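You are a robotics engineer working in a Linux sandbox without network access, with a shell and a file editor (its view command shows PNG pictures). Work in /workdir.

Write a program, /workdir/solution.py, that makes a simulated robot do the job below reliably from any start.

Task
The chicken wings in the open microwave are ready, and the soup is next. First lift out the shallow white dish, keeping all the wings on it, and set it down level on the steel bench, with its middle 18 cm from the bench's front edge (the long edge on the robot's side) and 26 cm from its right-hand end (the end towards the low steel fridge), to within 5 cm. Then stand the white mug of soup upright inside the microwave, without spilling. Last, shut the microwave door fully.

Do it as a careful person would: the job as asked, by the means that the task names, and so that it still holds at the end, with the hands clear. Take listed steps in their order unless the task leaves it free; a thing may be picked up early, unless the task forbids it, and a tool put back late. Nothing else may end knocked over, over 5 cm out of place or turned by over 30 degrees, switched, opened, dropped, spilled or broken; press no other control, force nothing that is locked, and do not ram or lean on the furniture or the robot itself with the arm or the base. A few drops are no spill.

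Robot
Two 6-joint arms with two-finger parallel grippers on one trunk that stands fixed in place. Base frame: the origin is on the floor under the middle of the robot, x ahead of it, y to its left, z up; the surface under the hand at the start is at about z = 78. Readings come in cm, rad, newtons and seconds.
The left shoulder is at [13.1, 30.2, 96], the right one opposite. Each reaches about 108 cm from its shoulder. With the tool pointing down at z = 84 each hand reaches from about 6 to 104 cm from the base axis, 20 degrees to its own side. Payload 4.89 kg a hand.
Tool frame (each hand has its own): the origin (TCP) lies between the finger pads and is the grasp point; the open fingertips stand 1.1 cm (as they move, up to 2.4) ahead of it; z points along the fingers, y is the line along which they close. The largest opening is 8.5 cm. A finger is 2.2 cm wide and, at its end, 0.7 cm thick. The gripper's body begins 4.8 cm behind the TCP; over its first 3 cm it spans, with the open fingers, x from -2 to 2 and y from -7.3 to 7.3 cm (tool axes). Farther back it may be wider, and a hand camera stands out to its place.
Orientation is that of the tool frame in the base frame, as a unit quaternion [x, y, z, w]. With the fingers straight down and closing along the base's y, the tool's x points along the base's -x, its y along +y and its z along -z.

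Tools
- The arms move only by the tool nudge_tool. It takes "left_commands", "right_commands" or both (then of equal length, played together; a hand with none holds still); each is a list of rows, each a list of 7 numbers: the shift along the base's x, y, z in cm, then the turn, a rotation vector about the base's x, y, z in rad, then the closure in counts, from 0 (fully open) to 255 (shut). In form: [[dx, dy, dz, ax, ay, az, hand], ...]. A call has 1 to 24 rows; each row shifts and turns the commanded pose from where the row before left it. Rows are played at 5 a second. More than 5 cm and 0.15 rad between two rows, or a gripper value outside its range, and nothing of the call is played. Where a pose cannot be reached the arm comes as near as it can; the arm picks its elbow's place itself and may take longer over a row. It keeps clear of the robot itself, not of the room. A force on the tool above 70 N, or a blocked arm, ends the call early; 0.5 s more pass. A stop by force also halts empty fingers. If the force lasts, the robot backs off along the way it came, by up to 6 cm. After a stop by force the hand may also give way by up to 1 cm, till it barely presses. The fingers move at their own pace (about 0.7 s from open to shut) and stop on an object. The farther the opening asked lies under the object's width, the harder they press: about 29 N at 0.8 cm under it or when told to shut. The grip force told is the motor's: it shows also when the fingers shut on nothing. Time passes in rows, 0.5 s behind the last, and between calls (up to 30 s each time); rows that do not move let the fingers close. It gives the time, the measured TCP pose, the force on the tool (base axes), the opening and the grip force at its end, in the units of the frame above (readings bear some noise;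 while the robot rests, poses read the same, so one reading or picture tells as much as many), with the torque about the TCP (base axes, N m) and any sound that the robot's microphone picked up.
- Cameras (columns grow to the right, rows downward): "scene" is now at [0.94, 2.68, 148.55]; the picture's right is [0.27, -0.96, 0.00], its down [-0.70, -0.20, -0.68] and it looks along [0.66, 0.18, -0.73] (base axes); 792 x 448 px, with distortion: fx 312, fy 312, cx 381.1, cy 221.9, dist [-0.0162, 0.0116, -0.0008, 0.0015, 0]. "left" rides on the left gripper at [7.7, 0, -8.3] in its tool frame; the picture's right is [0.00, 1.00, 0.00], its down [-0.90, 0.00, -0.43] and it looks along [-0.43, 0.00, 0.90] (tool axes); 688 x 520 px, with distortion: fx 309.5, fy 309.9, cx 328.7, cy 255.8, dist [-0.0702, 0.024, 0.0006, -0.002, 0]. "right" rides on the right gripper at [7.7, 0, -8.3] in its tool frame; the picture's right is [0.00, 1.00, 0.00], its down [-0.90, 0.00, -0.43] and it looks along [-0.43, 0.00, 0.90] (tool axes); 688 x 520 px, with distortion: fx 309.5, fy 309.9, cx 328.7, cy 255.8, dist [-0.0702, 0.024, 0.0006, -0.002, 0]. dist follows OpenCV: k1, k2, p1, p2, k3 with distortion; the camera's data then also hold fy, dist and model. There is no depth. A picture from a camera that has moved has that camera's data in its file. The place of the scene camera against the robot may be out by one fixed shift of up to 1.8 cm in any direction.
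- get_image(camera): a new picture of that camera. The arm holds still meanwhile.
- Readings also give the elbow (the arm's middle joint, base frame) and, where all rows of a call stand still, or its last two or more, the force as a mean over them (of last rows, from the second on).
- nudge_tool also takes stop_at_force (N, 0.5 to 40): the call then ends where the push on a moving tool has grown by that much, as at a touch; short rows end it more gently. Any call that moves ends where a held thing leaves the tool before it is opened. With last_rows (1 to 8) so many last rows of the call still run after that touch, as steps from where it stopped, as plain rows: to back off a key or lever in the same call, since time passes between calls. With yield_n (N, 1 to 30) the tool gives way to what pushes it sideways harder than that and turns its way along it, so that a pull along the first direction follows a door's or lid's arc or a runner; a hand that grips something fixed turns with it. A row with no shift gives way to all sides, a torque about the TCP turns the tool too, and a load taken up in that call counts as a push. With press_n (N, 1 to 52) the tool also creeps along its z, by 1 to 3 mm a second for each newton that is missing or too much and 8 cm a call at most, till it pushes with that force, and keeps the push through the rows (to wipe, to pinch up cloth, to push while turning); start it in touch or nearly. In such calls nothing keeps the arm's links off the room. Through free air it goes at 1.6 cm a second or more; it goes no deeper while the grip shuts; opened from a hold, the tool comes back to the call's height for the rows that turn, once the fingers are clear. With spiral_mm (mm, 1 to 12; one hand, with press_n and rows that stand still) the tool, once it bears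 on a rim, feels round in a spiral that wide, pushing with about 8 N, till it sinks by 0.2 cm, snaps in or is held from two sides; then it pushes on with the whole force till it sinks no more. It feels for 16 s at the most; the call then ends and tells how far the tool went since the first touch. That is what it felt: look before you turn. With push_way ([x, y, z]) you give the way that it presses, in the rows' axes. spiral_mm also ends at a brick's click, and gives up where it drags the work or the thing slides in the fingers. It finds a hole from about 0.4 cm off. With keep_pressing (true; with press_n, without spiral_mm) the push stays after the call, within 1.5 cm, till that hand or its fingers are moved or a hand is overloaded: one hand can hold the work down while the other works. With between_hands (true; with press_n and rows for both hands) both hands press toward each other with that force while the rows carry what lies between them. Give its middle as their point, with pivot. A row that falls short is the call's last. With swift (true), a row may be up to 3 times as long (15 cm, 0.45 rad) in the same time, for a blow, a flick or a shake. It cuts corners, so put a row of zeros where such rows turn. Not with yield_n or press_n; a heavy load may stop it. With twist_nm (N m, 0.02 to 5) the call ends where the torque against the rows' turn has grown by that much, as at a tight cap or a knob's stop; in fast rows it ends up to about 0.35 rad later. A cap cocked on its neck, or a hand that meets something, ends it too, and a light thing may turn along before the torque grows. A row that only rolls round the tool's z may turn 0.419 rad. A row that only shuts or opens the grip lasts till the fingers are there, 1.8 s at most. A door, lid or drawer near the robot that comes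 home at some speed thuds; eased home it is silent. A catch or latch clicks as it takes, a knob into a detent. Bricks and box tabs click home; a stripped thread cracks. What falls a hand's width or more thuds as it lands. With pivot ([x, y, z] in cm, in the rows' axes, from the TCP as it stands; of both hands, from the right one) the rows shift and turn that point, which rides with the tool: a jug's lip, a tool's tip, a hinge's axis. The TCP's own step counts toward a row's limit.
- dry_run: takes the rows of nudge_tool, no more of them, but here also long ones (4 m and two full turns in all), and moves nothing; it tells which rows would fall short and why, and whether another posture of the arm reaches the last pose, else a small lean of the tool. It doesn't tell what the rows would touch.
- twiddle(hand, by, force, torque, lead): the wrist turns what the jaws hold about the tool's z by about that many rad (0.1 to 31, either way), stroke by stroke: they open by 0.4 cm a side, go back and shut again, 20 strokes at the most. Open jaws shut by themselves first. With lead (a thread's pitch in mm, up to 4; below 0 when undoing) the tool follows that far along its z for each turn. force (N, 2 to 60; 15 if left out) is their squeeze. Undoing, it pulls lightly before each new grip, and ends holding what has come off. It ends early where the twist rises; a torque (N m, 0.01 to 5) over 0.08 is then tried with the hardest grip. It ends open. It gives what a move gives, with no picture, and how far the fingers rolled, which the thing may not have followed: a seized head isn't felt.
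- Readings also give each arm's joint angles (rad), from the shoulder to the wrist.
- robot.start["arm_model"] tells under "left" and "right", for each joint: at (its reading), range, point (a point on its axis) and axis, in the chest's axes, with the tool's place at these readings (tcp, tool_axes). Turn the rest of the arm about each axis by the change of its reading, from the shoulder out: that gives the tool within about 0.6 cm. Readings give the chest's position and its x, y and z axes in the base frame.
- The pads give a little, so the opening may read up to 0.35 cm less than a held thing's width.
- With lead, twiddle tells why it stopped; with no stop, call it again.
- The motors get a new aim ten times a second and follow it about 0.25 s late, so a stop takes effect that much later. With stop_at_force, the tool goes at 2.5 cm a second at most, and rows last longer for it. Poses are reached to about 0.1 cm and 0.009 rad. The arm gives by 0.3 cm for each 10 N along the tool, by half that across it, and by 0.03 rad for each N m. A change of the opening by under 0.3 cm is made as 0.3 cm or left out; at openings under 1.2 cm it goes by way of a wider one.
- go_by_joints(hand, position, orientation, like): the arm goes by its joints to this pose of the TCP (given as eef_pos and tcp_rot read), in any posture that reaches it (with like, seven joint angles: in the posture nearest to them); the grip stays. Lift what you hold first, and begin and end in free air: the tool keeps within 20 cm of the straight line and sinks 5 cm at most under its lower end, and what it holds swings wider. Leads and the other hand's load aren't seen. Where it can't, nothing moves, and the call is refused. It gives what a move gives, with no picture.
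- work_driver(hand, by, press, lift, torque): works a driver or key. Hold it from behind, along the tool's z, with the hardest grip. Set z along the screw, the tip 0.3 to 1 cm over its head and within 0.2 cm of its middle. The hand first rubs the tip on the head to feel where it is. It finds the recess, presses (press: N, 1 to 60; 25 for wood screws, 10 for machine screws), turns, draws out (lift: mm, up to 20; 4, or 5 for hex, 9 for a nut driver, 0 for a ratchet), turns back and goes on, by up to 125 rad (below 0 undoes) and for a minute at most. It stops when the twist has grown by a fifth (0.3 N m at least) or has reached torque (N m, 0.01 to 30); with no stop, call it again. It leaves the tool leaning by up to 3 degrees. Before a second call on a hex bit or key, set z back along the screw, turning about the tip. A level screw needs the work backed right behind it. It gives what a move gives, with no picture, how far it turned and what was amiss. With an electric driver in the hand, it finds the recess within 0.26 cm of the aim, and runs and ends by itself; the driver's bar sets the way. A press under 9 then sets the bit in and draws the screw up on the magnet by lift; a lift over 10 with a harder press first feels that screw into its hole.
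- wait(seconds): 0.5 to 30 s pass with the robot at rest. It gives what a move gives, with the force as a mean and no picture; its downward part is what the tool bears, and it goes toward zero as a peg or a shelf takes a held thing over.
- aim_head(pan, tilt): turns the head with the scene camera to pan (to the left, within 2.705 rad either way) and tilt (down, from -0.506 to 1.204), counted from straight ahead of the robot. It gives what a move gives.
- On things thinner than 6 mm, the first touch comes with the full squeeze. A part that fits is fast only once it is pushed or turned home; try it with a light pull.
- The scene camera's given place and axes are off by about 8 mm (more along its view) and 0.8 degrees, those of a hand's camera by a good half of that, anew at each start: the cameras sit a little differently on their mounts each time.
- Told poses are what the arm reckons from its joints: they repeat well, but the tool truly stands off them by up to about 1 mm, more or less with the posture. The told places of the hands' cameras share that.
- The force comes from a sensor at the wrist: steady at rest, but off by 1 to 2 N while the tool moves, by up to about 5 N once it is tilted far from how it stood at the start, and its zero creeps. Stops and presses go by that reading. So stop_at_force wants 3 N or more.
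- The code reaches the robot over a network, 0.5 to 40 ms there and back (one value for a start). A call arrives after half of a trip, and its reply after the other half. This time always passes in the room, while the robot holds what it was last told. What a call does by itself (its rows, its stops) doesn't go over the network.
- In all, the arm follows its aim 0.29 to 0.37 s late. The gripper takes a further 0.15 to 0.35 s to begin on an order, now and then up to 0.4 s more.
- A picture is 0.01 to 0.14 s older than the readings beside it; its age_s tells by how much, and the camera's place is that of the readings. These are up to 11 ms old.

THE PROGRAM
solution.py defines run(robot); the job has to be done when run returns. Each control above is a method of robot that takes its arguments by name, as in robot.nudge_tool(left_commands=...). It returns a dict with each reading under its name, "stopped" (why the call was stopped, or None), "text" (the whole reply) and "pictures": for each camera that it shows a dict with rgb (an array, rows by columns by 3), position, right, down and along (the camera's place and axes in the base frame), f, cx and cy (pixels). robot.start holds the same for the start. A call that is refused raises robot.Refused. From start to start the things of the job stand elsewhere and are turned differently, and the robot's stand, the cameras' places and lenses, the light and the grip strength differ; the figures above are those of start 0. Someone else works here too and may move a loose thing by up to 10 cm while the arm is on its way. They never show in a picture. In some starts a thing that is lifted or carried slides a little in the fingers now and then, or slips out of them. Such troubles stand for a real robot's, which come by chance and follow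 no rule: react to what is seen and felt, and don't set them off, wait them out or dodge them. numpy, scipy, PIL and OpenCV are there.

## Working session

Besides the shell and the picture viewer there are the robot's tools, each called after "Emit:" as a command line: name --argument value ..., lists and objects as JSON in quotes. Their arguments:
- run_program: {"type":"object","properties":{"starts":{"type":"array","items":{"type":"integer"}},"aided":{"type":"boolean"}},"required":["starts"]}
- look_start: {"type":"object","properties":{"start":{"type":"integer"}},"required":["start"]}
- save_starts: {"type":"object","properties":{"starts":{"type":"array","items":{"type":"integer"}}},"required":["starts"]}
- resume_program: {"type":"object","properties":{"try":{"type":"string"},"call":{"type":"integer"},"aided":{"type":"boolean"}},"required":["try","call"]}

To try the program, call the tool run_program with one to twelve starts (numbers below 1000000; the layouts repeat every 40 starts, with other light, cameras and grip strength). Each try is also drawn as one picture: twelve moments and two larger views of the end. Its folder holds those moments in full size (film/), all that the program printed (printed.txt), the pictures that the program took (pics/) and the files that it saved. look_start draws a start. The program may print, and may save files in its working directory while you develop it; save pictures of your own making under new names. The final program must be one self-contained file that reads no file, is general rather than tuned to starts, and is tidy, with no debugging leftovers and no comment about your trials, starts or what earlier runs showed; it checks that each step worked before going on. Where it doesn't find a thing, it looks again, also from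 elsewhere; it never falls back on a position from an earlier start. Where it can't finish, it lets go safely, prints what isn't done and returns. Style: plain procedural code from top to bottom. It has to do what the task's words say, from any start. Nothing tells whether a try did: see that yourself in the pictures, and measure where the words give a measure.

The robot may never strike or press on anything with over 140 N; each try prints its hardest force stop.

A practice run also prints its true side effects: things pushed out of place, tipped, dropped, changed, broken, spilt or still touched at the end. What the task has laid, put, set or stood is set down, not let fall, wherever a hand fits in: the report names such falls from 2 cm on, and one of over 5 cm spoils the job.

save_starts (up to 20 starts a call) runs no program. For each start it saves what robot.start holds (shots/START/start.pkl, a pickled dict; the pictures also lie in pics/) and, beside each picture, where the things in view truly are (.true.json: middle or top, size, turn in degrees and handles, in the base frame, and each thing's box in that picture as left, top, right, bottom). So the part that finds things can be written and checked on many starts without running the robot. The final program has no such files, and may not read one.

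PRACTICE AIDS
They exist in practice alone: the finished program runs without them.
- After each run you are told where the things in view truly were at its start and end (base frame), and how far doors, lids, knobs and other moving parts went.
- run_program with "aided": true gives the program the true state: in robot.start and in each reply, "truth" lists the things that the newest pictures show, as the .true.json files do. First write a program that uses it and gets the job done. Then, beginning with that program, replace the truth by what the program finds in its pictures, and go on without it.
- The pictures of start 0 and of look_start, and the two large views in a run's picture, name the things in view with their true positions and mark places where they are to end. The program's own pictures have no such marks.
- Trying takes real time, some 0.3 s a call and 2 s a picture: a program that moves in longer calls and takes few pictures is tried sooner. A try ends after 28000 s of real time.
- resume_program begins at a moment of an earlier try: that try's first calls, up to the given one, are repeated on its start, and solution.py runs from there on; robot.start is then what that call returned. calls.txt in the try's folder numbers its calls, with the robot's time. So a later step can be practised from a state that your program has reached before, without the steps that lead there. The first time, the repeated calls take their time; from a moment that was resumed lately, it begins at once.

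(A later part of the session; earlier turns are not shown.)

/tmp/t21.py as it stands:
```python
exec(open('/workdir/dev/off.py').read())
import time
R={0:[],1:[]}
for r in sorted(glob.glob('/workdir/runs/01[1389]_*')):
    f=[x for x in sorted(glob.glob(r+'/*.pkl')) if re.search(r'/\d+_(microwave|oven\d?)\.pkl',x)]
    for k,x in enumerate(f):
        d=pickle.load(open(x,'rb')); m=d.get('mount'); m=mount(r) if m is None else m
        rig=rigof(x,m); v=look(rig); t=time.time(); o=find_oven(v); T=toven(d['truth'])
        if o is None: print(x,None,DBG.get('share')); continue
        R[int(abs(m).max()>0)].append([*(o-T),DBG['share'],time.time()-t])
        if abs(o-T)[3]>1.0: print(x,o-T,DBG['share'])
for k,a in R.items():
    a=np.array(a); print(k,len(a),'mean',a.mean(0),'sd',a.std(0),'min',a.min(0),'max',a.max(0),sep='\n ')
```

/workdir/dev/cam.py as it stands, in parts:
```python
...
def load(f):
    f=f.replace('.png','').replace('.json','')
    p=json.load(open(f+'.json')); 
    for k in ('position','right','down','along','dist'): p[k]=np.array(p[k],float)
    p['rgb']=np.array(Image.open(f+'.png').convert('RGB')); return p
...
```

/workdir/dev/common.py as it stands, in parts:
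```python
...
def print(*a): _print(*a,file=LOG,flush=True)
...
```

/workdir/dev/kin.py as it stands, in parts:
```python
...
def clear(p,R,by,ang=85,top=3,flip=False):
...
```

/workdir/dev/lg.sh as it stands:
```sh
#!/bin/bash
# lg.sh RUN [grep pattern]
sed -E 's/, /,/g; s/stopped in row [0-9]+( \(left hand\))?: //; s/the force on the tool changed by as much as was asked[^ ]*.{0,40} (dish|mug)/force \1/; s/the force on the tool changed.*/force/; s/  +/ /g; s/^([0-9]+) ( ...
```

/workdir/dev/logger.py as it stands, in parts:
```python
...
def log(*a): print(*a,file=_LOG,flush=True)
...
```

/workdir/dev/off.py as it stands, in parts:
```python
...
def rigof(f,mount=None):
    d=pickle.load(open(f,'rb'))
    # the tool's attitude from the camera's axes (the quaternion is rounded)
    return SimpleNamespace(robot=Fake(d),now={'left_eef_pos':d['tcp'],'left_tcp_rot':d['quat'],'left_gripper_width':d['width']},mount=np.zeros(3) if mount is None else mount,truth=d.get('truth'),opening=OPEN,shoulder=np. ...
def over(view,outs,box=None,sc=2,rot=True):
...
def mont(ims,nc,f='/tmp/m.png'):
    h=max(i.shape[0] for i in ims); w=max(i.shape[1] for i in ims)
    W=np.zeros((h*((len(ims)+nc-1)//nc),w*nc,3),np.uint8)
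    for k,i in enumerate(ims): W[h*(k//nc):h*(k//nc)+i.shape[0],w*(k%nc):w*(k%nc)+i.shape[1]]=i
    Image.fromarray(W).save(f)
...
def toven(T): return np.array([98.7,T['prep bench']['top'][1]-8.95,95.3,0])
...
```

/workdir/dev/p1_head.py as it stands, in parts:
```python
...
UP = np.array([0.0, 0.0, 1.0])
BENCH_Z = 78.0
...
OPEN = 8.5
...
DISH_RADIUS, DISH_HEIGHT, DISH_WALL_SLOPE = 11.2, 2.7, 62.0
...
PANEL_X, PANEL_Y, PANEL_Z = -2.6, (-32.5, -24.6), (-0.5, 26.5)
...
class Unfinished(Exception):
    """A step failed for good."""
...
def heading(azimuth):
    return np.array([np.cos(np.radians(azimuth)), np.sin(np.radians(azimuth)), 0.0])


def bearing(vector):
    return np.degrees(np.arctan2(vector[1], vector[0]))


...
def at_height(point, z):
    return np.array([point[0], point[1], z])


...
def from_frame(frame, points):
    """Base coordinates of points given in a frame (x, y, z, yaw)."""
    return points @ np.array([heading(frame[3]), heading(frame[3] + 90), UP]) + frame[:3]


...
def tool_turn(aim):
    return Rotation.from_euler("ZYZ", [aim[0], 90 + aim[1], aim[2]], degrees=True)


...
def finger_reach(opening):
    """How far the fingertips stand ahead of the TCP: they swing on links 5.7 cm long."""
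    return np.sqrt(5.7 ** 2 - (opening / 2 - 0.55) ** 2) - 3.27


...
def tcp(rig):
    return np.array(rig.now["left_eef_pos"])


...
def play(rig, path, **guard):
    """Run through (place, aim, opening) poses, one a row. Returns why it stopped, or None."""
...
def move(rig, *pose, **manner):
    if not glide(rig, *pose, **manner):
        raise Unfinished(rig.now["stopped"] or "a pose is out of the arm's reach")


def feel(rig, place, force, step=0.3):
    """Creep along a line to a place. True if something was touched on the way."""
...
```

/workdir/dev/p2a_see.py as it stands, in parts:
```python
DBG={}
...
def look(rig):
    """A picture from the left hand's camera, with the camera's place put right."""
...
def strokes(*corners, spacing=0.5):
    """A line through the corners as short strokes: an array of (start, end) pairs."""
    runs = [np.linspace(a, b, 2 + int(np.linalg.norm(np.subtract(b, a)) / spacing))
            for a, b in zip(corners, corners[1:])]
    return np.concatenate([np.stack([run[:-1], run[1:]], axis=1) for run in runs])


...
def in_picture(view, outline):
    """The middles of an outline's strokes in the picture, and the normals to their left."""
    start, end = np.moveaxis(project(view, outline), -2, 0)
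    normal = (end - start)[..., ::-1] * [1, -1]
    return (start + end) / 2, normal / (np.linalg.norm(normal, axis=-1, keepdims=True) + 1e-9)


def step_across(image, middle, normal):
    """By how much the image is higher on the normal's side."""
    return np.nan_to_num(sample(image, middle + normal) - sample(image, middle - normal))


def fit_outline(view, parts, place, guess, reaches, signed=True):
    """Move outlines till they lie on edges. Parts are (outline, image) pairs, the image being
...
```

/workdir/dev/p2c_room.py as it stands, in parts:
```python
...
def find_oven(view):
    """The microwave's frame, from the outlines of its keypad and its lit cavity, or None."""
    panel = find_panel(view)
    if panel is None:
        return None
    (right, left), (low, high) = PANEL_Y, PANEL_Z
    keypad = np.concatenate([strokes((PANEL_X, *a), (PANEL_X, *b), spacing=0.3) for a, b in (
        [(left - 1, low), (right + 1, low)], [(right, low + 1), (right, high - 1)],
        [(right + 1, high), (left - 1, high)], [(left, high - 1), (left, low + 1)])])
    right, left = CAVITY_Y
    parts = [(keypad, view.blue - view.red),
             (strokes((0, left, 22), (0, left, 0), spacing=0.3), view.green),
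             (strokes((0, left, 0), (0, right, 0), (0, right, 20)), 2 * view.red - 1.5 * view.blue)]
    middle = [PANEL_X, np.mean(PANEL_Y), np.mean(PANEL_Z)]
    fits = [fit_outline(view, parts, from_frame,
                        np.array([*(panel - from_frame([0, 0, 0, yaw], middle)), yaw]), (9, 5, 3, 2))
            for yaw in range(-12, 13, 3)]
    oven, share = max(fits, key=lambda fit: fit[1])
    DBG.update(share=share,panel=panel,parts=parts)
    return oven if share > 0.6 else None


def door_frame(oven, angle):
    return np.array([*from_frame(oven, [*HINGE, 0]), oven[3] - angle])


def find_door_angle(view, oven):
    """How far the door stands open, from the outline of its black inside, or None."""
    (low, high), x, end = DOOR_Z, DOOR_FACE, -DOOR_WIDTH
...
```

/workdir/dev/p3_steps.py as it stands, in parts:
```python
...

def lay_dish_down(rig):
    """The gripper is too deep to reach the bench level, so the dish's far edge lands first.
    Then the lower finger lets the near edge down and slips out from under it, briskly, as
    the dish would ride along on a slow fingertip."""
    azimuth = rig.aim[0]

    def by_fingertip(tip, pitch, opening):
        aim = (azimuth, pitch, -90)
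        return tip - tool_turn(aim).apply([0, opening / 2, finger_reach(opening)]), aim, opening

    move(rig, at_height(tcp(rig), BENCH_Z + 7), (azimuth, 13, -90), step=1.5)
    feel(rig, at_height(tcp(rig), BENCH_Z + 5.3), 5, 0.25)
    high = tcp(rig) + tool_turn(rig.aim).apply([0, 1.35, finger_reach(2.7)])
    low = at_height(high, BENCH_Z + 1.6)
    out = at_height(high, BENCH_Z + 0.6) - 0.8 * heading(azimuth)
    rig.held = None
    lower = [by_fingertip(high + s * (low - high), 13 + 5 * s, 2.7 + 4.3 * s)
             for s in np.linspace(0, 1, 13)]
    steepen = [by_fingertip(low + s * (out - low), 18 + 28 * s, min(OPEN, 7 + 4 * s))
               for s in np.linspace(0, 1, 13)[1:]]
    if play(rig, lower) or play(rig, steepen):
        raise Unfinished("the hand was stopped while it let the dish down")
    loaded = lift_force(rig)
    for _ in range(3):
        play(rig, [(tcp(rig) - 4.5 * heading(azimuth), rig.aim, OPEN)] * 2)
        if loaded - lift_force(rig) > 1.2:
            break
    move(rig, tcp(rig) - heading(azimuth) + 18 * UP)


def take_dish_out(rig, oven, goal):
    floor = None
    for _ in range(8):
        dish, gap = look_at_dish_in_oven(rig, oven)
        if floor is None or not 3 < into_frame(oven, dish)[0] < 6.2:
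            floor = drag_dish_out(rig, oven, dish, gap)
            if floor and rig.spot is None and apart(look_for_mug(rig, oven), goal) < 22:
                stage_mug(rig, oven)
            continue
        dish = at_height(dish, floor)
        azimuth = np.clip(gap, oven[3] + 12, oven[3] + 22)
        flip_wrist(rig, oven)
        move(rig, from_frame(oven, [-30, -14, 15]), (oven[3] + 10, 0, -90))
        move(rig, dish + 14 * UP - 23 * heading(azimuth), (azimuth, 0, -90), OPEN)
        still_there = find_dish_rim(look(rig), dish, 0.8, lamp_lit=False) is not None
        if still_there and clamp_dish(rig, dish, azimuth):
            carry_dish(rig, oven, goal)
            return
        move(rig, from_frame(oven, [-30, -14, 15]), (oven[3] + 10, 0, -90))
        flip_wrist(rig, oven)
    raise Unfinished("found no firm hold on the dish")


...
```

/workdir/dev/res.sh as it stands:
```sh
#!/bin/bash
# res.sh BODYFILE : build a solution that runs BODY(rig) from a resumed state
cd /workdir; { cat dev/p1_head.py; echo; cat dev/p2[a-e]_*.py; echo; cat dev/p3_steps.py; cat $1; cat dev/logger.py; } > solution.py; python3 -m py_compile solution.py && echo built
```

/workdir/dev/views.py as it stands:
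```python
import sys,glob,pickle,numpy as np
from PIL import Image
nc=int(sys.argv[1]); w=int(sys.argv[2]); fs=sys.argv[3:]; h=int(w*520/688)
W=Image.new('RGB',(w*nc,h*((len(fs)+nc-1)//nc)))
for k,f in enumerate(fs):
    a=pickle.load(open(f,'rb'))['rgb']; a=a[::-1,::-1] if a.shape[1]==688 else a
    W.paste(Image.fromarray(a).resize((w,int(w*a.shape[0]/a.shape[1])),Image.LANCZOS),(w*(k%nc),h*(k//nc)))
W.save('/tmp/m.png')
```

View /tmp/m.png

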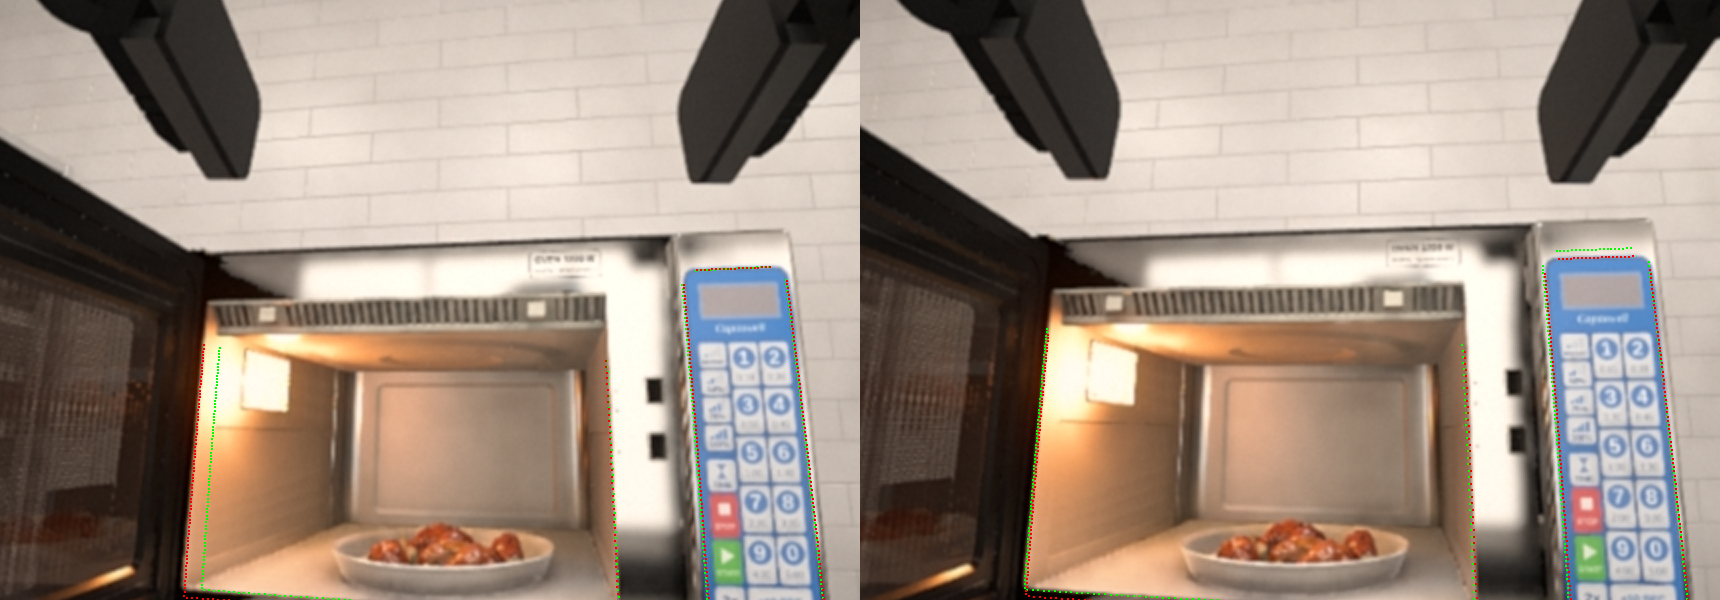

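```bash
cd /workdir; dev/lg.sh 024_start102 | grep -A26 "set_fingers:clamp" | sed -E 's/mug\[[^ ]* //; s/ wt .*//' | cut -c1-170; dev/lg.sh 024_start113 lay_dish | sed -E 's/mug\[[^ ]* //; s/ wt .*//'
```

```text
34 set_fingers:clamp_dish 78.3 p [94.65,34.91,96.49] F [1.1,-1.1,-0.9] w 2.63 gf 17.0 dish[103.7,36.8,96.8]-68/2
35 clamp_dish/take_dish_out 80.5 p [94.72,34.93,99.58] F [0.8,-1.6,-6.8] w 2.63 gf 17.6 dish[103.9,36.7,99.8]-69/1
36 carry_dish 86.0 p [32.17,11.57,99.55] F [0.9,-1.4,-6.7] w 2.63 gf 17.7 dish[41.4,10.4,99.0]-87/3
37 lay_dish_down 89.6 p [32.11,11.6,84.99] F [0.1,-1.6,-6.1] w 2.63 gf 18.1 dish[41.2,10.4,83.1]-87/12
38 feel:lay_dish_down 91.7 p [32.15,11.6,83.33] F [0.8,-2.1,-6.6] w 2.63 gf 17.8 dish[41.2,10.4,81.4]-87/12
39 lay_dish_down/carry_dish 94.9 p [33.69,11.37,83.44] F [-1.0,-1.7,-3.4] w 7.03 gf 1.9 dish[41.3,10.4,80.4]-87/7
40 lay_dish_down/carry_dish 97.9 p [35.64,11.22,82.29] F [-1.3,-1.5,-2.6] w 8.4 gf 1.1 dish[41.5,10.4,80.3]-87/6
41 lay_dish_down/carry_dish 98.9 p [31.24,11.75,82.31] F [0.0,-1.0,-2.9] w 8.4 gf 0.0 dish[38.8,10.7,79.5]-87/1
42 lay_dish_down/carry_dish 100.0 p [26.79,12.21,82.31] F [-0.3,-1.0,-2.8] w 8.4 gf 0.2 dish[34.3,11.1,79.5]-88/1
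43 lay_dish_down/carry_dish 100.8 p [24.38,12.5,82.29] F [0.3,-1.2,-2.9] w 8.4 gf 0.1 dish[31.9,11.3,79.5]-88/1
44 lay_dish_down 102.8 p [23.33,12.64,100.35] F [0.0,-1.4,-0.4] w 8.4 gf 0.1 dish[32.7,11.1,79.4]-88/0
45 flip_wrist 107.5 p [33.18,4.26,113.77] F [2.3,-2.6,0.1] w 8.4 gf 0.1 dish[32.7,11.1,79.4]-88/0
46 flip_wrist 112.1 p [42.99,-4.05,127.09] F [4.8,-3.7,-1.4] w 8.4 gf 0.0 dish[32.7,11.1,79.4]-88/0
47 flip_wrist/carry_dish 113.9 p [43.04,-4.06,106.75] F [3.1,-2.9,-0.1] w 8.4 gf 0.0 dish[32.7,11.1,79.4]-88/0
48 look_for/settle_dish 119.3 p [42.83,10.56,108.07] F [0.4,-1.1,0.1] w 8.4 gf 0.0 dish[32.7,11.1,79.4]-88/0
49 PIC 10 dish_on_bench
 SEE find_dish_rim [32.44,11.23,78.03] err [-0.26,0.13,0.03] q [0.62,0.61]
50 settle_dish 123.5 p [18.36,12.37,93.43] F [0.6,-0.2,0.3] w 0.0 gf 25.0 dish[32.7,11.1,79.4]-88/0
51 feel:settle_dish 128.9 p [18.38,12.35,81.35] F [0.1,-0.5,0.3] w 0.0 gf 25.2 dish[32.7,11.1,79.4]-88/0
52 feel:settle_dish 134.3 p [25.31,11.88,81.43] F [-2.3,0.1,0.9] w 0.0 gf 24.8 dish[37.5,10.9,79.4]-86/0
53 feel:settle_dish 137.4 p [28.97,11.58,81.36] F [-2.2,-0.6,0.5] w 0.0 gf 25.3 dish[41.2,10.7,79.4]-84/0
54 settle_dish 139.0 p [27.91,11.59,93.36] F [0.0,-0.6,0.2] w 0.0 gf 24.5 dish[41.2,10.7,79.4]-84/0
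55 look_for/settle_dish 143.0 p [42.84,10.59,107.99] F [0.3,-0.8,0.0] w 8.51 gf 0.0 dish[41.2,10.7,79.4]-84/0
56 PIC 11 dish_on_bench
 SEE find_dish_rim [41.01,10.81,77.83] err [-0.19,0.11,-0.17] q [0.96,0.96]
57 look_for/stage_mug 145.8 p [60.49,27.25,110.94] F [0.3,-0.6,-0.3] w 8.51 gf 0.1 dish[41.2,10.7,79.4]-84/0
58 PIC 12 a_free_spot_before
37 lay_dish_down 89.9 p [31.99,15.22,85.03] F [0.6,0.0,-7.0] w 2.6 gf 19.9 dish[40.9,14.8,83.1]-84/13
38 feel:lay_dish_down 91.9 p [32.04,15.24,83.31] F [0.6,-0.1,-7.1] w 2.6 gf 19.2 dish[40.9,14.8,81.4]-84/13
39 lay_dish_down/carry_dish 95.2 p [33.54,15.09,83.38] F [-1.2,0.1,-4.2] w 7.04 gf 1.4 dish[41.1,14.8,80.5]-83/7
40 lay_dish_down/carry_dish 98.3 p [35.51,15.14,82.33] F [-1.4,0.4,-3.3] w 8.52 gf 0.3 dish[41.4,14.8,80.3]-84/6
41 lay_dish_down/carry_dish 99.4 p [31.06,15.36,82.38] F [0.8,0.7,-0.9] w 8.52 gf 0.0 dish[41.2,14.8,79.4]-83/0
42 lay_dish_down 101.4 p [30.03,15.4,100.41] F [0.4,0.5,-0.9] w 8.52 gf 0.1 dish[41.2,14.8,79.4]-83/0
```

```bash
cd /workdir; cat > /tmp/t28.py <<'E'
import sys; sys.path.insert(0,'/workdir/dev')
exec(open('/workdir/dev/off.py').read())
import kin
sh=np.array([5.9,42,96])
for by in (38,43,53,63,68):
  goal=np.array([42.5,by-38,78]); az=bearing(goal-sh)+35.5
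  tip=goal-9.5*heading(az)+0.6*UP
  for yaw,pt in ((0,18),(0,46),(-35,52),(-65,55),(35,52),(65,55)):
    aim=(az+yaw,pt,-90); p=tip-tool_turn(aim).apply([0,4.25,1.07])
    c=kin.clear(p,tool_turn(aim),by,top=6,flip=True)
    print(by,round(az),yaw,pt,None if c is None else (c[0],[x for x in c[1] if x[1] not in('link',)][:3]))
E
python3 /tmp/t28.py
```

```text
38 -13 0 18 (array([ 1.03,  0.45,  2.22,  0.66, -2.32, -1.27]), [(3.5, 'body', 'bench'), (4.2, 'cam', 'bench'), (4.7, 'w3', 'table')])
38 -13 0 46 (array([ 0.87,  0.43,  1.97, -0.09, -2.  , -1.08]), [(6.5, 'body', 'bench'), (7.5, 'cam', 'bench'), (10.3, 'w3', 'bench')])
38 -13 -35 52 (array([ 0.63,  0.35,  2.04, -0.1 , -1.44, -1.74]), [(6.9, 'body', 'bench'), (7.9, 'cam', 'bench'), (10.5, 'cam', 'table')])
38 -13 -65 55 (array([ 0.5 ,  0.44,  1.95, -0.33, -1.12, -2.34]), [(7.0, 'body', 'bench'), (8.1, 'cam', 'bench'), (10.7, 'upper', 'table')])
38 -13 35 52 (array([ 0.94,  0.66,  1.65, -0.63, -2.21, -0.32]), [(6.9, 'body', 'bench'), (7.9, 'cam', 'bench'), (10.7, 'upper', 'table')])
38 -13 65 55 (array([ 0.91,  0.81,  1.46, -1.04, -2.16,  0.29]), [(7.0, 'body', 'bench'), (8.1, 'cam', 'bench'), (10.7, 'upper', 'table')])
43 -10 0 18 (array([ 0.99,  0.4 ,  2.3 ,  0.69, -2.34, -1.25]), [(3.5, 'body', 'bench'), (4.2, 'cam', 'bench'), (4.6, 'w3', 'table')])
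43 -10 0 46 (array([ 0.81,  0.37,  2.07, -0.05, -2.  , -1.08]), [(6.5, 'body', 'bench'), (7.5, 'cam', 'bench'), (10.3, 'w3', 'bench')])
43 -10 -35 52 (array([ 0.54,  0.28,  2.14, -0.07, -1.42, -1.76]), [(6.9, 'body', 'bench'), (7.9, 'cam', 'bench'), (10.6, 'cam', 'table')])
43 -10 -65 55 (array([ 0.4 ,  0.38,  2.06, -0.3 , -1.1 , -2.38]), [(7.0, 'body', 'bench'), (8.1, 'cam', 'bench'), (10.6, 'cam', 'table')])
43 -10 35 52 (array([ 0.88,  0.6 ,  1.77, -0.58, -2.21, -0.31]), [(6.9, 'body', 'bench'), (7.9, 'cam', 'bench'), (10.7, 'upper', 'table')])
43 -10 65 55 (array([ 0.86,  0.75,  1.59, -0.97, -2.16,  0.3 ]), [(7.0, 'body', 'bench'), (8.1, 'cam', 'bench'), (10.7, 'upper', 'table')])
53 -1 0 18 (array([ 0.89,  0.34,  2.45,  0.75, -2.39, -1.22]), [(3.5, 'body', 'bench'), (4.0, 'cam', 'bench'), (4.5, 'w3', 'table')])
53 -1 0 46 (array([ 0.66,  0.25,  2.25,  0.01, -2.  , -1.08]), [(6.5, 'body', 'bench'), (7.5, 'cam', 'bench'), (10.3, 'w3', 'bench')])
53 -1 -35 52 (array([ 0.32,  0.15,  2.33, -0.02, -1.38, -1.82]), [(6.9, 'body', 'bench'), (7.9, 'cam', 'bench'), (10.3, 'w3', 'upper')])
53 -1 -65 55 (array([ 0.14,  0.26,  2.25, -0.27, -1.06, -2.48]), [(7.0, 'body', 'bench'), (8.1, 'cam', 'bench'), (10.4, 'cam', 'table')])
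53 -1 35 52 (array([ 0.74,  0.5 ,  1.96, -0.5 , -2.21, -0.29]), [(6.9, 'body', 'bench'), (7.9, 'cam', 'bench'), (10.7, 'upper', 'table')])
53 -1 65 55 (array([ 0.71,  0.64,  1.8 , -0.87, -2.16,  0.31]), [(7.0, 'body', 'bench'), (8.1, 'cam', 'bench'), (10.7, 'upper', 'table')])
63 11 0 18 (array([ 0.75,  0.3 ,  2.54,  0.77, -2.45, -1.17]), [(3.5, 'body', 'bench'), (4.0, 'cam', 'bench'), (4.6, 'w3', 'table')])
63 11 0 46 (array([ 0.46,  0.16,  2.38,  0.05, -2.  , -1.07]), [(6.5, 'body', 'bench'), (7.5, 'cam', 'bench'), (9.3, 'w3', 'upper')])
63 11 -35 52 (array([ 0.02,  0.03,  2.48, -0.01, -1.32, -1.9 ]), [(5.3, 'w3', 'upper'), (6.5, 'w2', 'upper'), (6.9, 'body', 'bench')])
63 11 -65 55 (array([-0.18,  0.18,  2.41, -0.27, -1.02, -2.62]), [(6.9, 'w3', 'upper'), (7.0, 'body', 'bench'), (7.6, 'w2', 'upper')])
63 11 35 52 (array([ 0.56,  0.42,  2.1 , -0.45, -2.22, -0.27]), [(6.9, 'body', 'bench'), (7.9, 'cam', 'bench'), (10.7, 'upper', 'table')])
63 11 65 55 (array([ 0.52,  0.57,  1.95, -0.8 , -2.16,  0.32]), [(7.0, 'body', 'bench'), (8.1, 'cam', 'bench'), (10.7, 'upper', 'table')])
68 17 0 18 (array([ 0.67,  0.29,  2.57,  0.77, -2.47, -1.15]), [(3.5, 'body', 'bench'), (4.0, 'cam', 'bench'), (4.8, 'w3', 'table')])
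68 17 0 46 (array([ 0.35,  0.12,  2.42,  0.06, -2.  , -1.07]), [(6.5, 'body', 'bench'), (7.5, 'cam', 'bench'), (7.7, 'w3', 'upper')])
68 17 -35 52 (array([-0.15, -0.02,  2.53, -0.02, -1.29, -1.94]), [(3.3, 'w3', 'upper'), (4.4, 'w2', 'upper'), (6.9, 'body', 'bench')])
68 17 -65 55 (array([-0.37,  0.15,  2.47, -0.28, -1.01, -2.69]), [(5.0, 'w3', 'upper'), (5.6, 'w2', 'upper'), (7.0, 'body', 'bench')])
68 17 35 52 (array([ 0.45,  0.4 ,  2.15, -0.44, -2.22, -0.26]), [(6.9, 'body', 'bench'), (7.9, 'cam', 'bench'), (10.7, 'upper', 'table')])
68 17 65 55 (array([ 0.41,  0.54,  2.01, -0.78, -2.16,  0.33]), [(7.0, 'body', 'bench'), (8.1, 'cam', 'bench'), (10.7, 'upper', 'table')])
```

```bash
cd /workdir; cat > /tmp/b1.py <<'E'

def run(robot):
    z=Rotation.from_quat(robot.start['left_tcp_rot']).apply(UP); az=bearing(z)
    rig = SimpleNamespace(robot=robot, now=robot.start, aim=(az, 46, -90), opening=OPEN, held=None,
                          shoulder=np.array([5.9,42,96]), mount=np.array([-0.52,-0.35,0.56]), spot=None, clicked=False)
    off=[1.0, OPEN / 2, finger_reach(OPEN)]
    def by_fingertip(tip, yaw, pitch):
        aim = (az+yaw, pitch, -90)
        return tip - tool_turn(aim).apply(off), aim, OPEN
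    t=at_height(tcp(rig)+tool_turn(rig.aim).apply(off),78.6); log('tip',t)
    for k in range(6):
        play(rig,[by_fingertip(t-0.5*s*heading(az),60*s,46+7*s) for s in (k+np.array([1,2,3])/3)/6])
    look(rig)
    for k in range(3):
        move(rig,tcp(rig)-heading(az),step=0.4)
E
dev/res.sh /tmp/b1.py
```

```text
built
```

Emit:
resume_program --try "024_start102" --call 41 --aided true

```text
start 102: the program ran to its end; ended at 111 s after 10 calls; force stops 0; side effects: none; picture: runs/025_start102/film.png
truly, at the start (base frame, cm): wing dish middle [111.2, 36.4, 96.7], turned -90.0 degrees; prep bench top [59.5, 48.0, 78.0], turned -90.0 degrees; mug middle [41.5, 32.9, 82.7], turned -58.0 degrees; microwave door middle [75.4, 57.3, 108.2], turned to 85.0 degrees (shut 0.0, open 105.0); dial middle [64.0, -10.0, 82.8], turned to 0.0 degrees (shut 0.0, open 355.0); kitchen timer middle [64.0, -10.0, 79.7], turned -110.0 degrees; tongs middle [36.5, 65.5, 79.5], turned -90.0 degrees; microfibre cloth middle [59.5, 44.5, 78.3], its own corners [[51.4, 51.6, 78.1], [51.3, 51.0, 78.3], [51.8, 51.1, 78.4], [52.1, 51.4, 78.6]], 27% lying open
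truly, at the end (base frame, cm): wing dish middle [38.8, 10.7, 79.4], turned -87.0 degrees; prep bench top [59.5, 48.0, 78.0], turned -90.0 degrees; mug middle [41.5, 32.9, 82.7], turned -58.0 degrees; microwave top [118.9, 38.8, 95.3], turned -90.0 degrees; microwave door middle [75.4, 57.3, 108.2], turned to 85.0 degrees (shut 0.0, open 105.0); chicken drumette middle [34.8, 15.4, 80.1], turned 36.0 degrees; chicken drumette middle [32.8, 7.6, 80.2], turned 110.0 degrees; chicken wing flat middle [35.8, 8.9, 80.0], turned -63.0 degrees; chicken drumette middle [39.0, 10.9, 80.3], turned 118.0 degrees; chicken wing flat middle [42.4, 12.1, 80.2], turned -67.0 degrees; chicken wing flat middle [40.4, 4.4, 80.1], turned -163.0 degrees; chicken drumette middle [45.8, 13.8, 80.1], turned 116.0 degrees; utensil drawer middle [42.5, 19.0, 66.7], slid to 0.0 (shut 0.0, open 36.0); dial middle [64.0, -10.0, 82.8], turned to 0.0 degrees (shut 0.0, open 355.0)
truly, parts that move: microwave door turns from 0 (shut) to 105 (open) degrees: 85 at the start, 85 to 85 on the way, 85 at the end; dial turns from 0 (shut) to 355 (open) degrees: 0 at the start, 0 to 0 on the way, 0 at the end; defrost key slides from 0 (shut) to 2 (open) mm: -0 at the start, -0 to -0 on the way, -0 at the end; half power key slides from 0 (shut) to 2 (open) mm: -0 at the start, -0 to -0 on the way, -0 at the end; medium power key slides from 0 (shut) to 2 (open) mm: -0 at the start, -0 to -0 on the way, -0 at the end; full power key slides from 0 (shut) to 2 (open) mm: -0 at the start, -0 to -0 on the way, -0 at the end; time key slides from 0 (shut) to 2 (open) mm: -0 at the start, -0 to -0 on the way, -0 at the end; number one key slides from 0 (shut) to 2 (open) mm: -0 at the start, -0 to -0 on the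 way, -0 at the end
```

```bash
cd /workdir; dev/lg.sh 025_start102 | grep -v PIC | sed -E 's/mug\[[^ ]* //; s/ wt .*(7.9:[^/]*\/[0-9]*).*/ \1/' | cut -c1-330; python3 dev/views.py 1 688 runs/025_start102/0*.pkl
```

```text
tip [28.84013577 10.98171412 78.6 ]
1 run/run 100.2 p [30.97,12.13,82.3] F [-0.8,-0.8,-0.4] w 8.4 gf 0.2 dish[38.8,10.7,79.4]-87/0 7.9:(-6.3 -2.8 0.8)/0
2 run/run 101.4 p [30.86,12.59,82.25] F [-1.2,-0.8,-0.6] w 8.4 gf 0.7 dish[38.8,10.7,79.4]-87/0 7.9:(-6.2 -2.8 0.8)/0
3 run/run 102.6 p [30.5,12.93,82.13] F [-0.6,-0.3,0.0] w 8.4 gf 0.0 dish[38.8,10.7,79.4]-87/0 7.9:(-6.2 -2.8 0.8)/0
4 run/run 103.9 p [30.13,13.35,82.08] F [-0.6,-1.1,-0.4] w 8.4 gf 0.1 dish[38.8,10.7,79.4]-87/0 7.9:(-6.2 -2.8 0.8)/0
5 run/run 105.1 p [29.7,13.52,82.1] F [-0.8,-0.3,-0.3] w 8.4 gf 0.0 dish[38.8,10.7,79.4]-87/0 7.9:(-6.2 -2.8 0.8)/0
6 run/run 106.3 p [29.17,13.87,82.04] F [-0.8,0.0,-0.6] w 8.4 gf 0.2 dish[38.8,10.7,79.4]-87/0 7.9:(-6.2 -2.8 0.8)/0
8 run 107.9 p [28.16,13.94,82.05] F [-0.3,-0.2,-0.4] w 8.4 gf 0.0 dish[38.8,10.7,79.4]-87/0 7.9:(-6.2 -2.8 0.8)/0
9 run 109.3 p [27.1,14.15,82.03] F [-0.5,0.0,-0.5] w 8.4 gf 0.1 dish[38.8,10.7,79.4]-87/0 7.9:(-6.2 -2.8 0.8)/0
10 run 110.7 p [26.12,14.22,82.02] F [-0.7,0.2,-0.3] w 8.4 gf 0.1 dish[38.8,10.7,79.4]-87/0 7.9:(-6.2 -2.8 0.8)/0
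```

View /tmp/m.png

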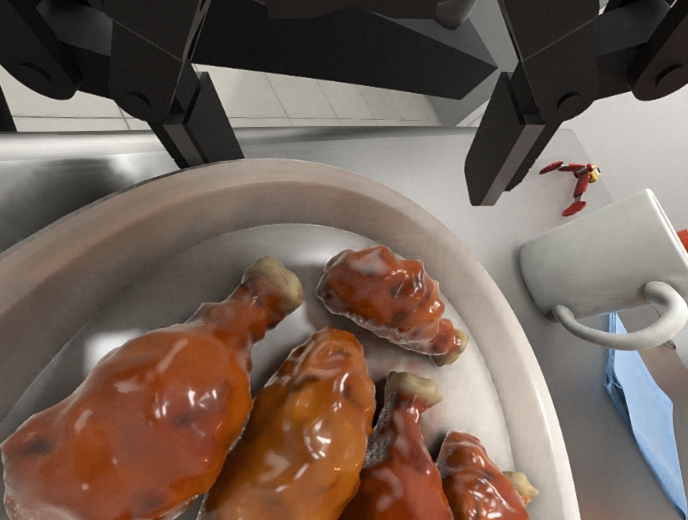

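```bash
cd /workdir; python3 - <<'E'
s=open('dev/p3_steps.py').read()
a=s.index('def lay_dish_down'); b=s.index('def take_dish_out')
new='''def lay_dish_down(rig):
    """The gripper is too deep to reach the bench level, so the dish's far edge lands first.
    Then the lower finger lets the near edge down. The dish would ride along on a fingertip that
    is drawn straight out, so the hand swings aside and the finger's flank sheds the rim."""
    azimuth = rig.aim[0]
    move(rig, at_height(tcp(rig), BENCH_Z + 7), (azimuth, 13, -90), step=1.5)
    feel(rig, at_height(tcp(rig), BENCH_Z + 5.3), 5, 0.25)
    corner = tcp(rig) + tool_turn(rig.aim).apply([1, DISH_HEIGHT / 2, finger_reach(DISH_HEIGHT)])
    rig.held = None
    # For the lower fingertip's corner: way back and height; then swing, pitch and opening.
    stages = [(0, corner[2] - BENCH_Z, 0, 13, DISH_HEIGHT), (0, 1.6, 0, 18, 7),
              (0.3, 1.2, 0, 28, OPEN), (0.9, 0.7, 15, 46, OPEN), (3.2, 0.6, 60, 53, OPEN)]
    for first, last, count in zip(stages, stages[1:], (13, 5, 9, 20)):
        path = []
        for back, height, swing, pitch, opening in np.linspace(first, last, count)[1:]:
            aim = (azimuth + swing, pitch, -90)
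            tip = at_height(corner, BENCH_Z + height) - back * heading(azimuth)
            to_tip = tool_turn(aim).apply([1, opening / 2, finger_reach(opening)])
            path.append((tip - to_tip, aim, opening))
        if play(rig, path):
            raise Unfinished("the hand was stopped while it let the dish down")
    move(rig, tcp(rig) - 2.5 * heading(azimuth), step=0.8)
    move(rig, tcp(rig) + 18 * UP, (azimuth, 46, -90))


'''
open('dev/p3_steps.py','w').write(s[:a]+new+s[b:])
E
cat > /tmp/b1.py <<'E'

def run(robot):
    z=Rotation.from_quat(robot.start['left_tcp_rot']).apply(UP)
    rig = SimpleNamespace(robot=robot, now=robot.start, aim=(bearing(z), 4, -90), opening=2.25, held=None,
                          shoulder=np.array([5.9,42,96]), mount=np.array([-0.52,-0.35,0.56]), spot=None, clicked=False)
    _play=play
    def play2(rig,path,**g):
        if len(path)==19:
            for k in range(0,19,3): _play(rig,path[k:k+3])
            return None
        return _play(rig,path,**g)
    globals()['play']=play2
    lay_dish_down(rig)
E
dev/res.sh /tmp/b1.py
```

```text
built
```

Emit:
resume_program --try "024_start102" --call 36 --aided true

```text
start 102: the program ran to its end; ended at 111 s after 14 calls; force stops 0; side effects: none; picture: runs/026_start102/film.png
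truly, at the start (base frame, cm): wing dish middle [111.2, 36.4, 96.7], turned -90.0 degrees; prep bench top [59.5, 48.0, 78.0], turned -90.0 degrees; mug middle [41.5, 32.9, 82.7], turned -58.0 degrees; microwave door middle [75.4, 57.3, 108.2], turned to 85.0 degrees (shut 0.0, open 105.0); dial middle [64.0, -10.0, 82.8], turned to 0.0 degrees (shut 0.0, open 355.0); kitchen timer middle [64.0, -10.0, 79.7], turned -110.0 degrees; tongs middle [36.5, 65.5, 79.5], turned -90.0 degrees; microfibre cloth middle [59.5, 44.5, 78.3], its own corners [[51.4, 51.6, 78.1], [51.3, 51.0, 78.3], [51.8, 51.1, 78.4], [52.1, 51.4, 78.6]], 27% lying open
truly, at the end (base frame, cm): wing dish middle [41.8, 10.0, 79.4], turned -84.0 degrees; prep bench top [59.5, 48.0, 78.0], turned -90.0 degrees; mug middle [41.5, 32.9, 82.7], turned -58.0 degrees; microwave top [118.9, 38.8, 95.3], turned -90.0 degrees; microwave door middle [75.4, 57.3, 108.2], turned to 85.0 degrees (shut 0.0, open 105.0); chicken drumette middle [37.6, 14.6, 80.1], turned 40.0 degrees; chicken drumette middle [35.9, 6.6, 80.2], turned 112.0 degrees; chicken wing flat middle [38.8, 8.0, 80.0], turned -61.0 degrees; chicken drumette middle [41.8, 10.2, 80.3], turned 121.0 degrees; chicken wing flat middle [45.2, 11.5, 80.2], turned -64.0 degrees; chicken wing flat middle [43.5, 3.8, 80.1], turned -160.0 degrees; chicken drumette middle [48.4, 13.4, 80.1], turned 119.0 degrees; utensil drawer middle [42.5, 19.0, 66.7], slid to 0.0 (shut 0.0, open 36.0)
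truly, parts that move: microwave door turns from 0 (shut) to 105 (open) degrees: 85 at the start, 85 to 85 on the way, 85 at the end; dial turns from 0 (shut) to 355 (open) degrees: 0 at the start, 0 to 0 on the way, 0 at the end; defrost key slides from 0 (shut) to 2 (open) mm: -0 at the start, -0 to -0 on the way, -0 at the end; half power key slides from 0 (shut) to 2 (open) mm: -0 at the start, -0 to -0 on the way, -0 at the end; medium power key slides from 0 (shut) to 2 (open) mm: -0 at the start, -0 to -0 on the way, -0 at the end; full power key slides from 0 (shut) to 2 (open) mm: -0 at the start, -0 to -0 on the way, -0 at the end; time key slides from 0 (shut) to 2 (open) mm: -0 at the start, -0 to -0 on the way, -0 at the end; number one key slides from 0 (shut) to 2 (open) mm: -0 at the start, -0 to -0 on the way, -0 at the end
```

```bash
cd /workdir; dev/lg.sh 026_start102 | grep -v PIC | sed -E 's/mug\[[^ ]* //; s/ wt .*(7.9:[^/]*\/[0-9]*).*/ \1/' | cut -c1-330
```

```text
1 play2/move 89.6 p [32.14,11.57,84.99] F [0.2,-1.6,-6.2] w 2.63 gf 17.2 dish[41.2,10.4,83.0]-87/12 7.9:(-6.1 -2.8 2.2)/12
2 play2/feel 91.6 p [32.08,11.59,83.3] F [1.0,-2.3,-6.6] w 2.63 gf 18.3 dish[41.1,10.5,81.3]-87/12 7.9:(-6.1 -2.8 2.1)/12
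3 play2/lay_dish_down 94.7 p [33.63,11.34,83.41] F [-0.5,-2.5,-3.3] w 7.08 gf 1.7 dish[41.3,10.4,80.4]-87/7 7.9:(-6.2 -2.8 1.6)/7
4 play2/lay_dish_down 96.1 p [34.85,11.35,83.52] F [-1.3,-1.6,-2.8] w 8.51 gf 0.7 dish[41.5,10.4,80.4]-87/6 7.9:(-6.2 -2.7 1.5)/6
5 play2/lay_dish_down 98.3 p [35.19,11.81,82.44] F [-1.8,-1.4,-2.4] w 8.51 gf 0.8 dish[41.5,10.2,80.3]-86/6 7.9:(-6.2 -2.8 1.4)/6
6 play2/lay_dish_down 99.6 p [34.81,12.12,82.31] F [-1.0,-1.1,-2.9] w 8.51 gf 0.2 dish[41.5,10.2,80.1]-85/5 7.9:(-6.2 -2.8 1.4)/5
7 play2/lay_dish_down 100.8 p [34.21,12.39,82.3] F [-1.6,-0.7,-3.1] w 8.51 gf 0.6 dish[41.5,10.1,79.9]-85/4 7.9:(-6.2 -2.9 1.2)/4
8 play2/lay_dish_down 102.0 p [33.72,12.74,82.24] F [-1.6,-0.4,-3.7] w 8.51 gf 0.4 dish[41.7,10.0,79.7]-84/2 7.9:(-6.2 -2.8 1.1)/2
9 play2/lay_dish_down 103.2 p [33.06,12.99,82.28] F [0.1,-0.5,-0.5] w 8.51 gf 0.0 dish[41.8,10.0,79.4]-84/0 7.9:(-6.2 -2.8 0.8)/0
10 play2/lay_dish_down 104.5 p [32.53,13.28,82.0] F [-0.4,-0.3,-0.5] w 8.51 gf 0.1 dish[41.8,10.0,79.4]-84/0 7.9:(-6.2 -2.8 0.8)/0
11 play2/lay_dish_down 105.7 p [31.75,13.45,82.06] F [-1.1,0.3,-0.2] w 8.51 gf 0.1 dish[41.8,10.0,79.4]-84/0 7.9:(-6.2 -2.8 0.8)/0
12 play2/lay_dish_down 106.5 p [31.6,13.5,81.99] F [-0.6,0.0,-0.4] w 8.51 gf 0.1 dish[41.8,10.0,79.4]-84/0 7.9:(-6.2 -2.8 0.8)/0
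13 play2/move 108.2 p [29.19,13.83,82.0] F [-0.5,-0.4,-0.4] w 8.51 gf 0.0 dish[41.8,10.0,79.4]-84/0 7.9:(-6.2 -2.8 0.8)/0
14 play2/move 111.2 p [29.19,13.79,99.96] F [-0.8,-0.9,-0.4] w 8.51 gf 0.1 dish[41.8,10.0,79.4]-84/0 7.9:(-6.2 -2.8 0.8)/0
```

```bash
cd /workdir; python3 - <<'E'
s=open('dev/p2c_room.py').read()
a=s.index("    middle = [PANEL_X"); b=s.index("def door_frame")
s=s[:a]+'''    middle = [PANEL_X, np.mean(PANEL_Y), np.mean(PANEL_Z)]
    guesses = [np.array([*(panel - from_frame([0, 0, 0, yaw], middle)), yaw, 0])
               for yaw in range(-12, 13, 3)]

    def place(values, points):
        """The fifth value takes up the camera's error in roll."""
        return from_frame(values, Rotation.from_euler("x", values[4], degrees=True).apply(points))

    oven, share = max((fit_outline(view, parts, place, guess, (9, 5, 3, 2)) for guess in guesses),
                      key=lambda fit: fit[1])
    DBG.update(share=share,panel=panel,parts=parts,roll=oven[4])
    return oven[:4] if share > 0.6 else None


'''+s[b:]
open('dev/p2c_room.py','w').write(s)
E
sed -i "s#runs/01\[1389\]_\*')#runs/01[1389]_*')+glob.glob('/workdir/runs/024_*')#; s/DBG\['share'\],time.time()-t/DBG['share'],DBG['roll'],time.time()-t/" /tmp/t21.py; python3 /tmp/t21.py
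cat > /tmp/t29.py <<'E'
exec(open('/workdir/dev/off.py').read())
ims=[]
for f in sorted(glob.glob('/workdir/runs/024_*/*_door.pkl')):
    d=pickle.load(open(f,'rb')); v=look(rigof(f,d['mount'])); T=toven(d['truth'])
    a=find_door_angle(v,T); print(f,a,DBG['votes'].max())
    ims.append(over(v,[(from_frame(door_frame(T,a),DBG['face']),(0,255,0)),(from_frame(door_frame(T,85),DBG['face']),(255,0,0))],sc=1))
mont(ims[:4],2)
E
python3 /tmp/t29.py; grep find_door runs/024_*/log.txt
```

```text
0
 18
 mean
 [-0.32  0.12 -0.14 -0.16  0.9   0.14  0.42]
 sd
 [0.56 0.34 0.41 0.39 0.02 0.31 0.03]
 min
 [-1.28 -0.45 -0.81 -0.83  0.87 -0.33  0.38]
 max
 [0.58 0.92 0.45 0.99 0.92 0.78 0.49]
1
 31
 mean
 [-0.08  0.    0.06 -0.07  0.89  0.09  0.42]
 sd
 [0.08 0.27 0.26 0.34 0.02 0.29 0.03]
 min
 [-0.22 -0.48 -0.45 -0.68  0.85 -0.39  0.37]
 max
 [0.09 0.72 0.58 0.94 0.94 0.75 0.49]
/workdir/runs/024_start100/18_door.pkl 83.5 0.7200078
/workdir/runs/024_start102/18_door.pkl 82.5 0.45080185
/workdir/runs/024_start104/17_door.pkl 83.5 0.678894
/workdir/runs/024_start113/17_door.pkl 82.0 0.34951967
/workdir/runs/024_start114/17_door.pkl 83.0 0.62078625
/workdir/runs/024_start115/17_door.pkl 84.0 0.73979145
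runs/024_start100/log.txt:   SEE find_door_angle 82.5 q [0.58]
runs/024_start102/log.txt:   SEE find_door_angle 83.0 q [0.69]
runs/024_start104/log.txt:   SEE find_door_angle 81.5 q [0.49]
runs/024_start113/log.txt:   SEE find_door_angle 83.5 q [0.62]
runs/024_start114/log.txt:   SEE find_door_angle 83.0 q [0.55]
runs/024_start115/log.txt:   SEE find_door_angle 82.5 q [0.67]
```

View /tmp/m.png

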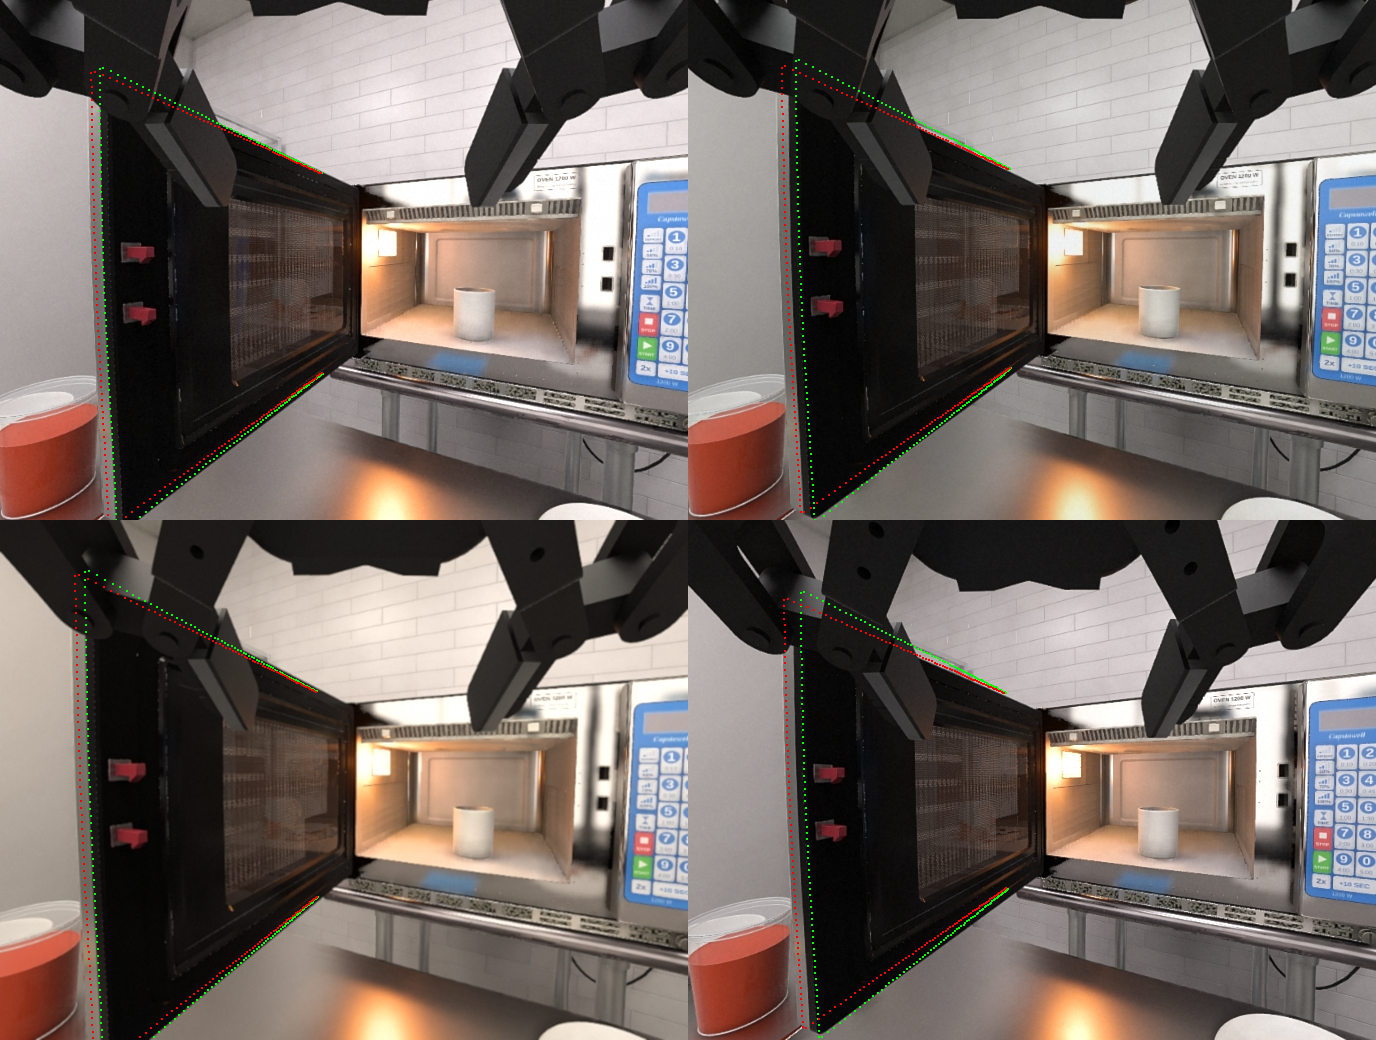

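```bash
cd /workdir; cat > /tmp/t30.py <<'E'
exec(open('/workdir/dev/off.py').read())
V=[]
for f in sorted(glob.glob('/workdir/runs/024_*/*_door.pkl')+glob.glob('/workdir/runs/01[89]_*/*_door.pkl'),reverse=True):
    d=pickle.load(open(f,'rb')); v=look(rigof(f,d['mount'])); g=glob.glob(f.rsplit('/',1)[0]+'/03_*')[0]
    V.append((v,find_oven(look(rigof(g,d['mount'])))))
angles = np.arange(25.0, 110.0, 0.5)
for x,lo,hi,k in [(-1.4,-4.9,30.8,3),(-0.4,-4.9,30.8,3),(-0.4,-4.9,30.8,5),(0,-4.9,30.3,5),(0,-5.2,30.3,5),(-.3,-5.2,30.3,5),(-.3,-5.2,30.3,7),(.4,-4.9,30,5)]:
    face = strokes((x, -8, lo), (x, -43, lo), (x, -43, hi), (x, -8, hi)); R=[]
    for v,oven in V:
        middle, normal = in_picture(v, np.array([from_frame(door_frame(oven, a), face) for a in angles]))
        votes = np.tanh(step_across(np.log(v.light), middle, k * normal)).mean(axis=1)
        R.append([angles[votes.argmax()],votes.max(),votes[abs(angles-85)>12].max()])
    R=np.array(R); print(x,lo,hi,k,'ang',R[:6,0],R[6:,0].mean().round(1),'vote',R[:6,1],R[6:,1].min().round(2),'rival',R[:,2].max().round(2))
E
python3 /tmp/t30.py
```

```text
-1.4 -4.9 30.8 3 ang [83.  83.  83.5 83.  83.5 83. ] 84.3 vote [0.71 0.55 0.65 0.53 0.7  0.64] 0.75 rival 0.31
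-0.4 -4.9 30.8 3 ang [84.5 85.  85.  84.5 85.  84.5] 85.9 vote [0.74 0.6  0.69 0.66 0.75 0.71] 0.7 rival 0.31
-0.4 -4.9 30.8 5 ang [84.  84.5 84.5 84.  84.5 84. ] 86.1 vote [0.8  0.76 0.79 0.71 0.8  0.79] 0.8 rival 0.34
0 -4.9 30.3 5 ang [84.5 85.  85.  84.5 85.  84.5] 86.3 vote [0.79 0.8  0.81 0.73 0.8  0.81] 0.82 rival 0.32
0 -5.2 30.3 5 ang [85.  85.  85.  85.5 85.5 84.5] 86.6 vote [0.78 0.79 0.81 0.72 0.78 0.8 ] 0.81 rival 0.32
-0.3 -5.2 30.3 5 ang [84.5 84.5 84.5 85.  85.  84. ] 86.1 vote [0.78 0.79 0.8  0.72 0.79 0.79] 0.81 rival 0.32
-0.3 -5.2 30.3 7 ang [84.5 84.  84.5 84.  84.5 84. ] 86.6 vote [0.8  0.8  0.81 0.74 0.81 0.81] 0.82 rival 0.37
0.4 -4.9 30 5 ang [85.5 85.5 85.5 85.  85.5 85. ] 86.4 vote [0.8  0.8  0.82 0.74 0.8  0.81] 0.79 rival 0.3
```

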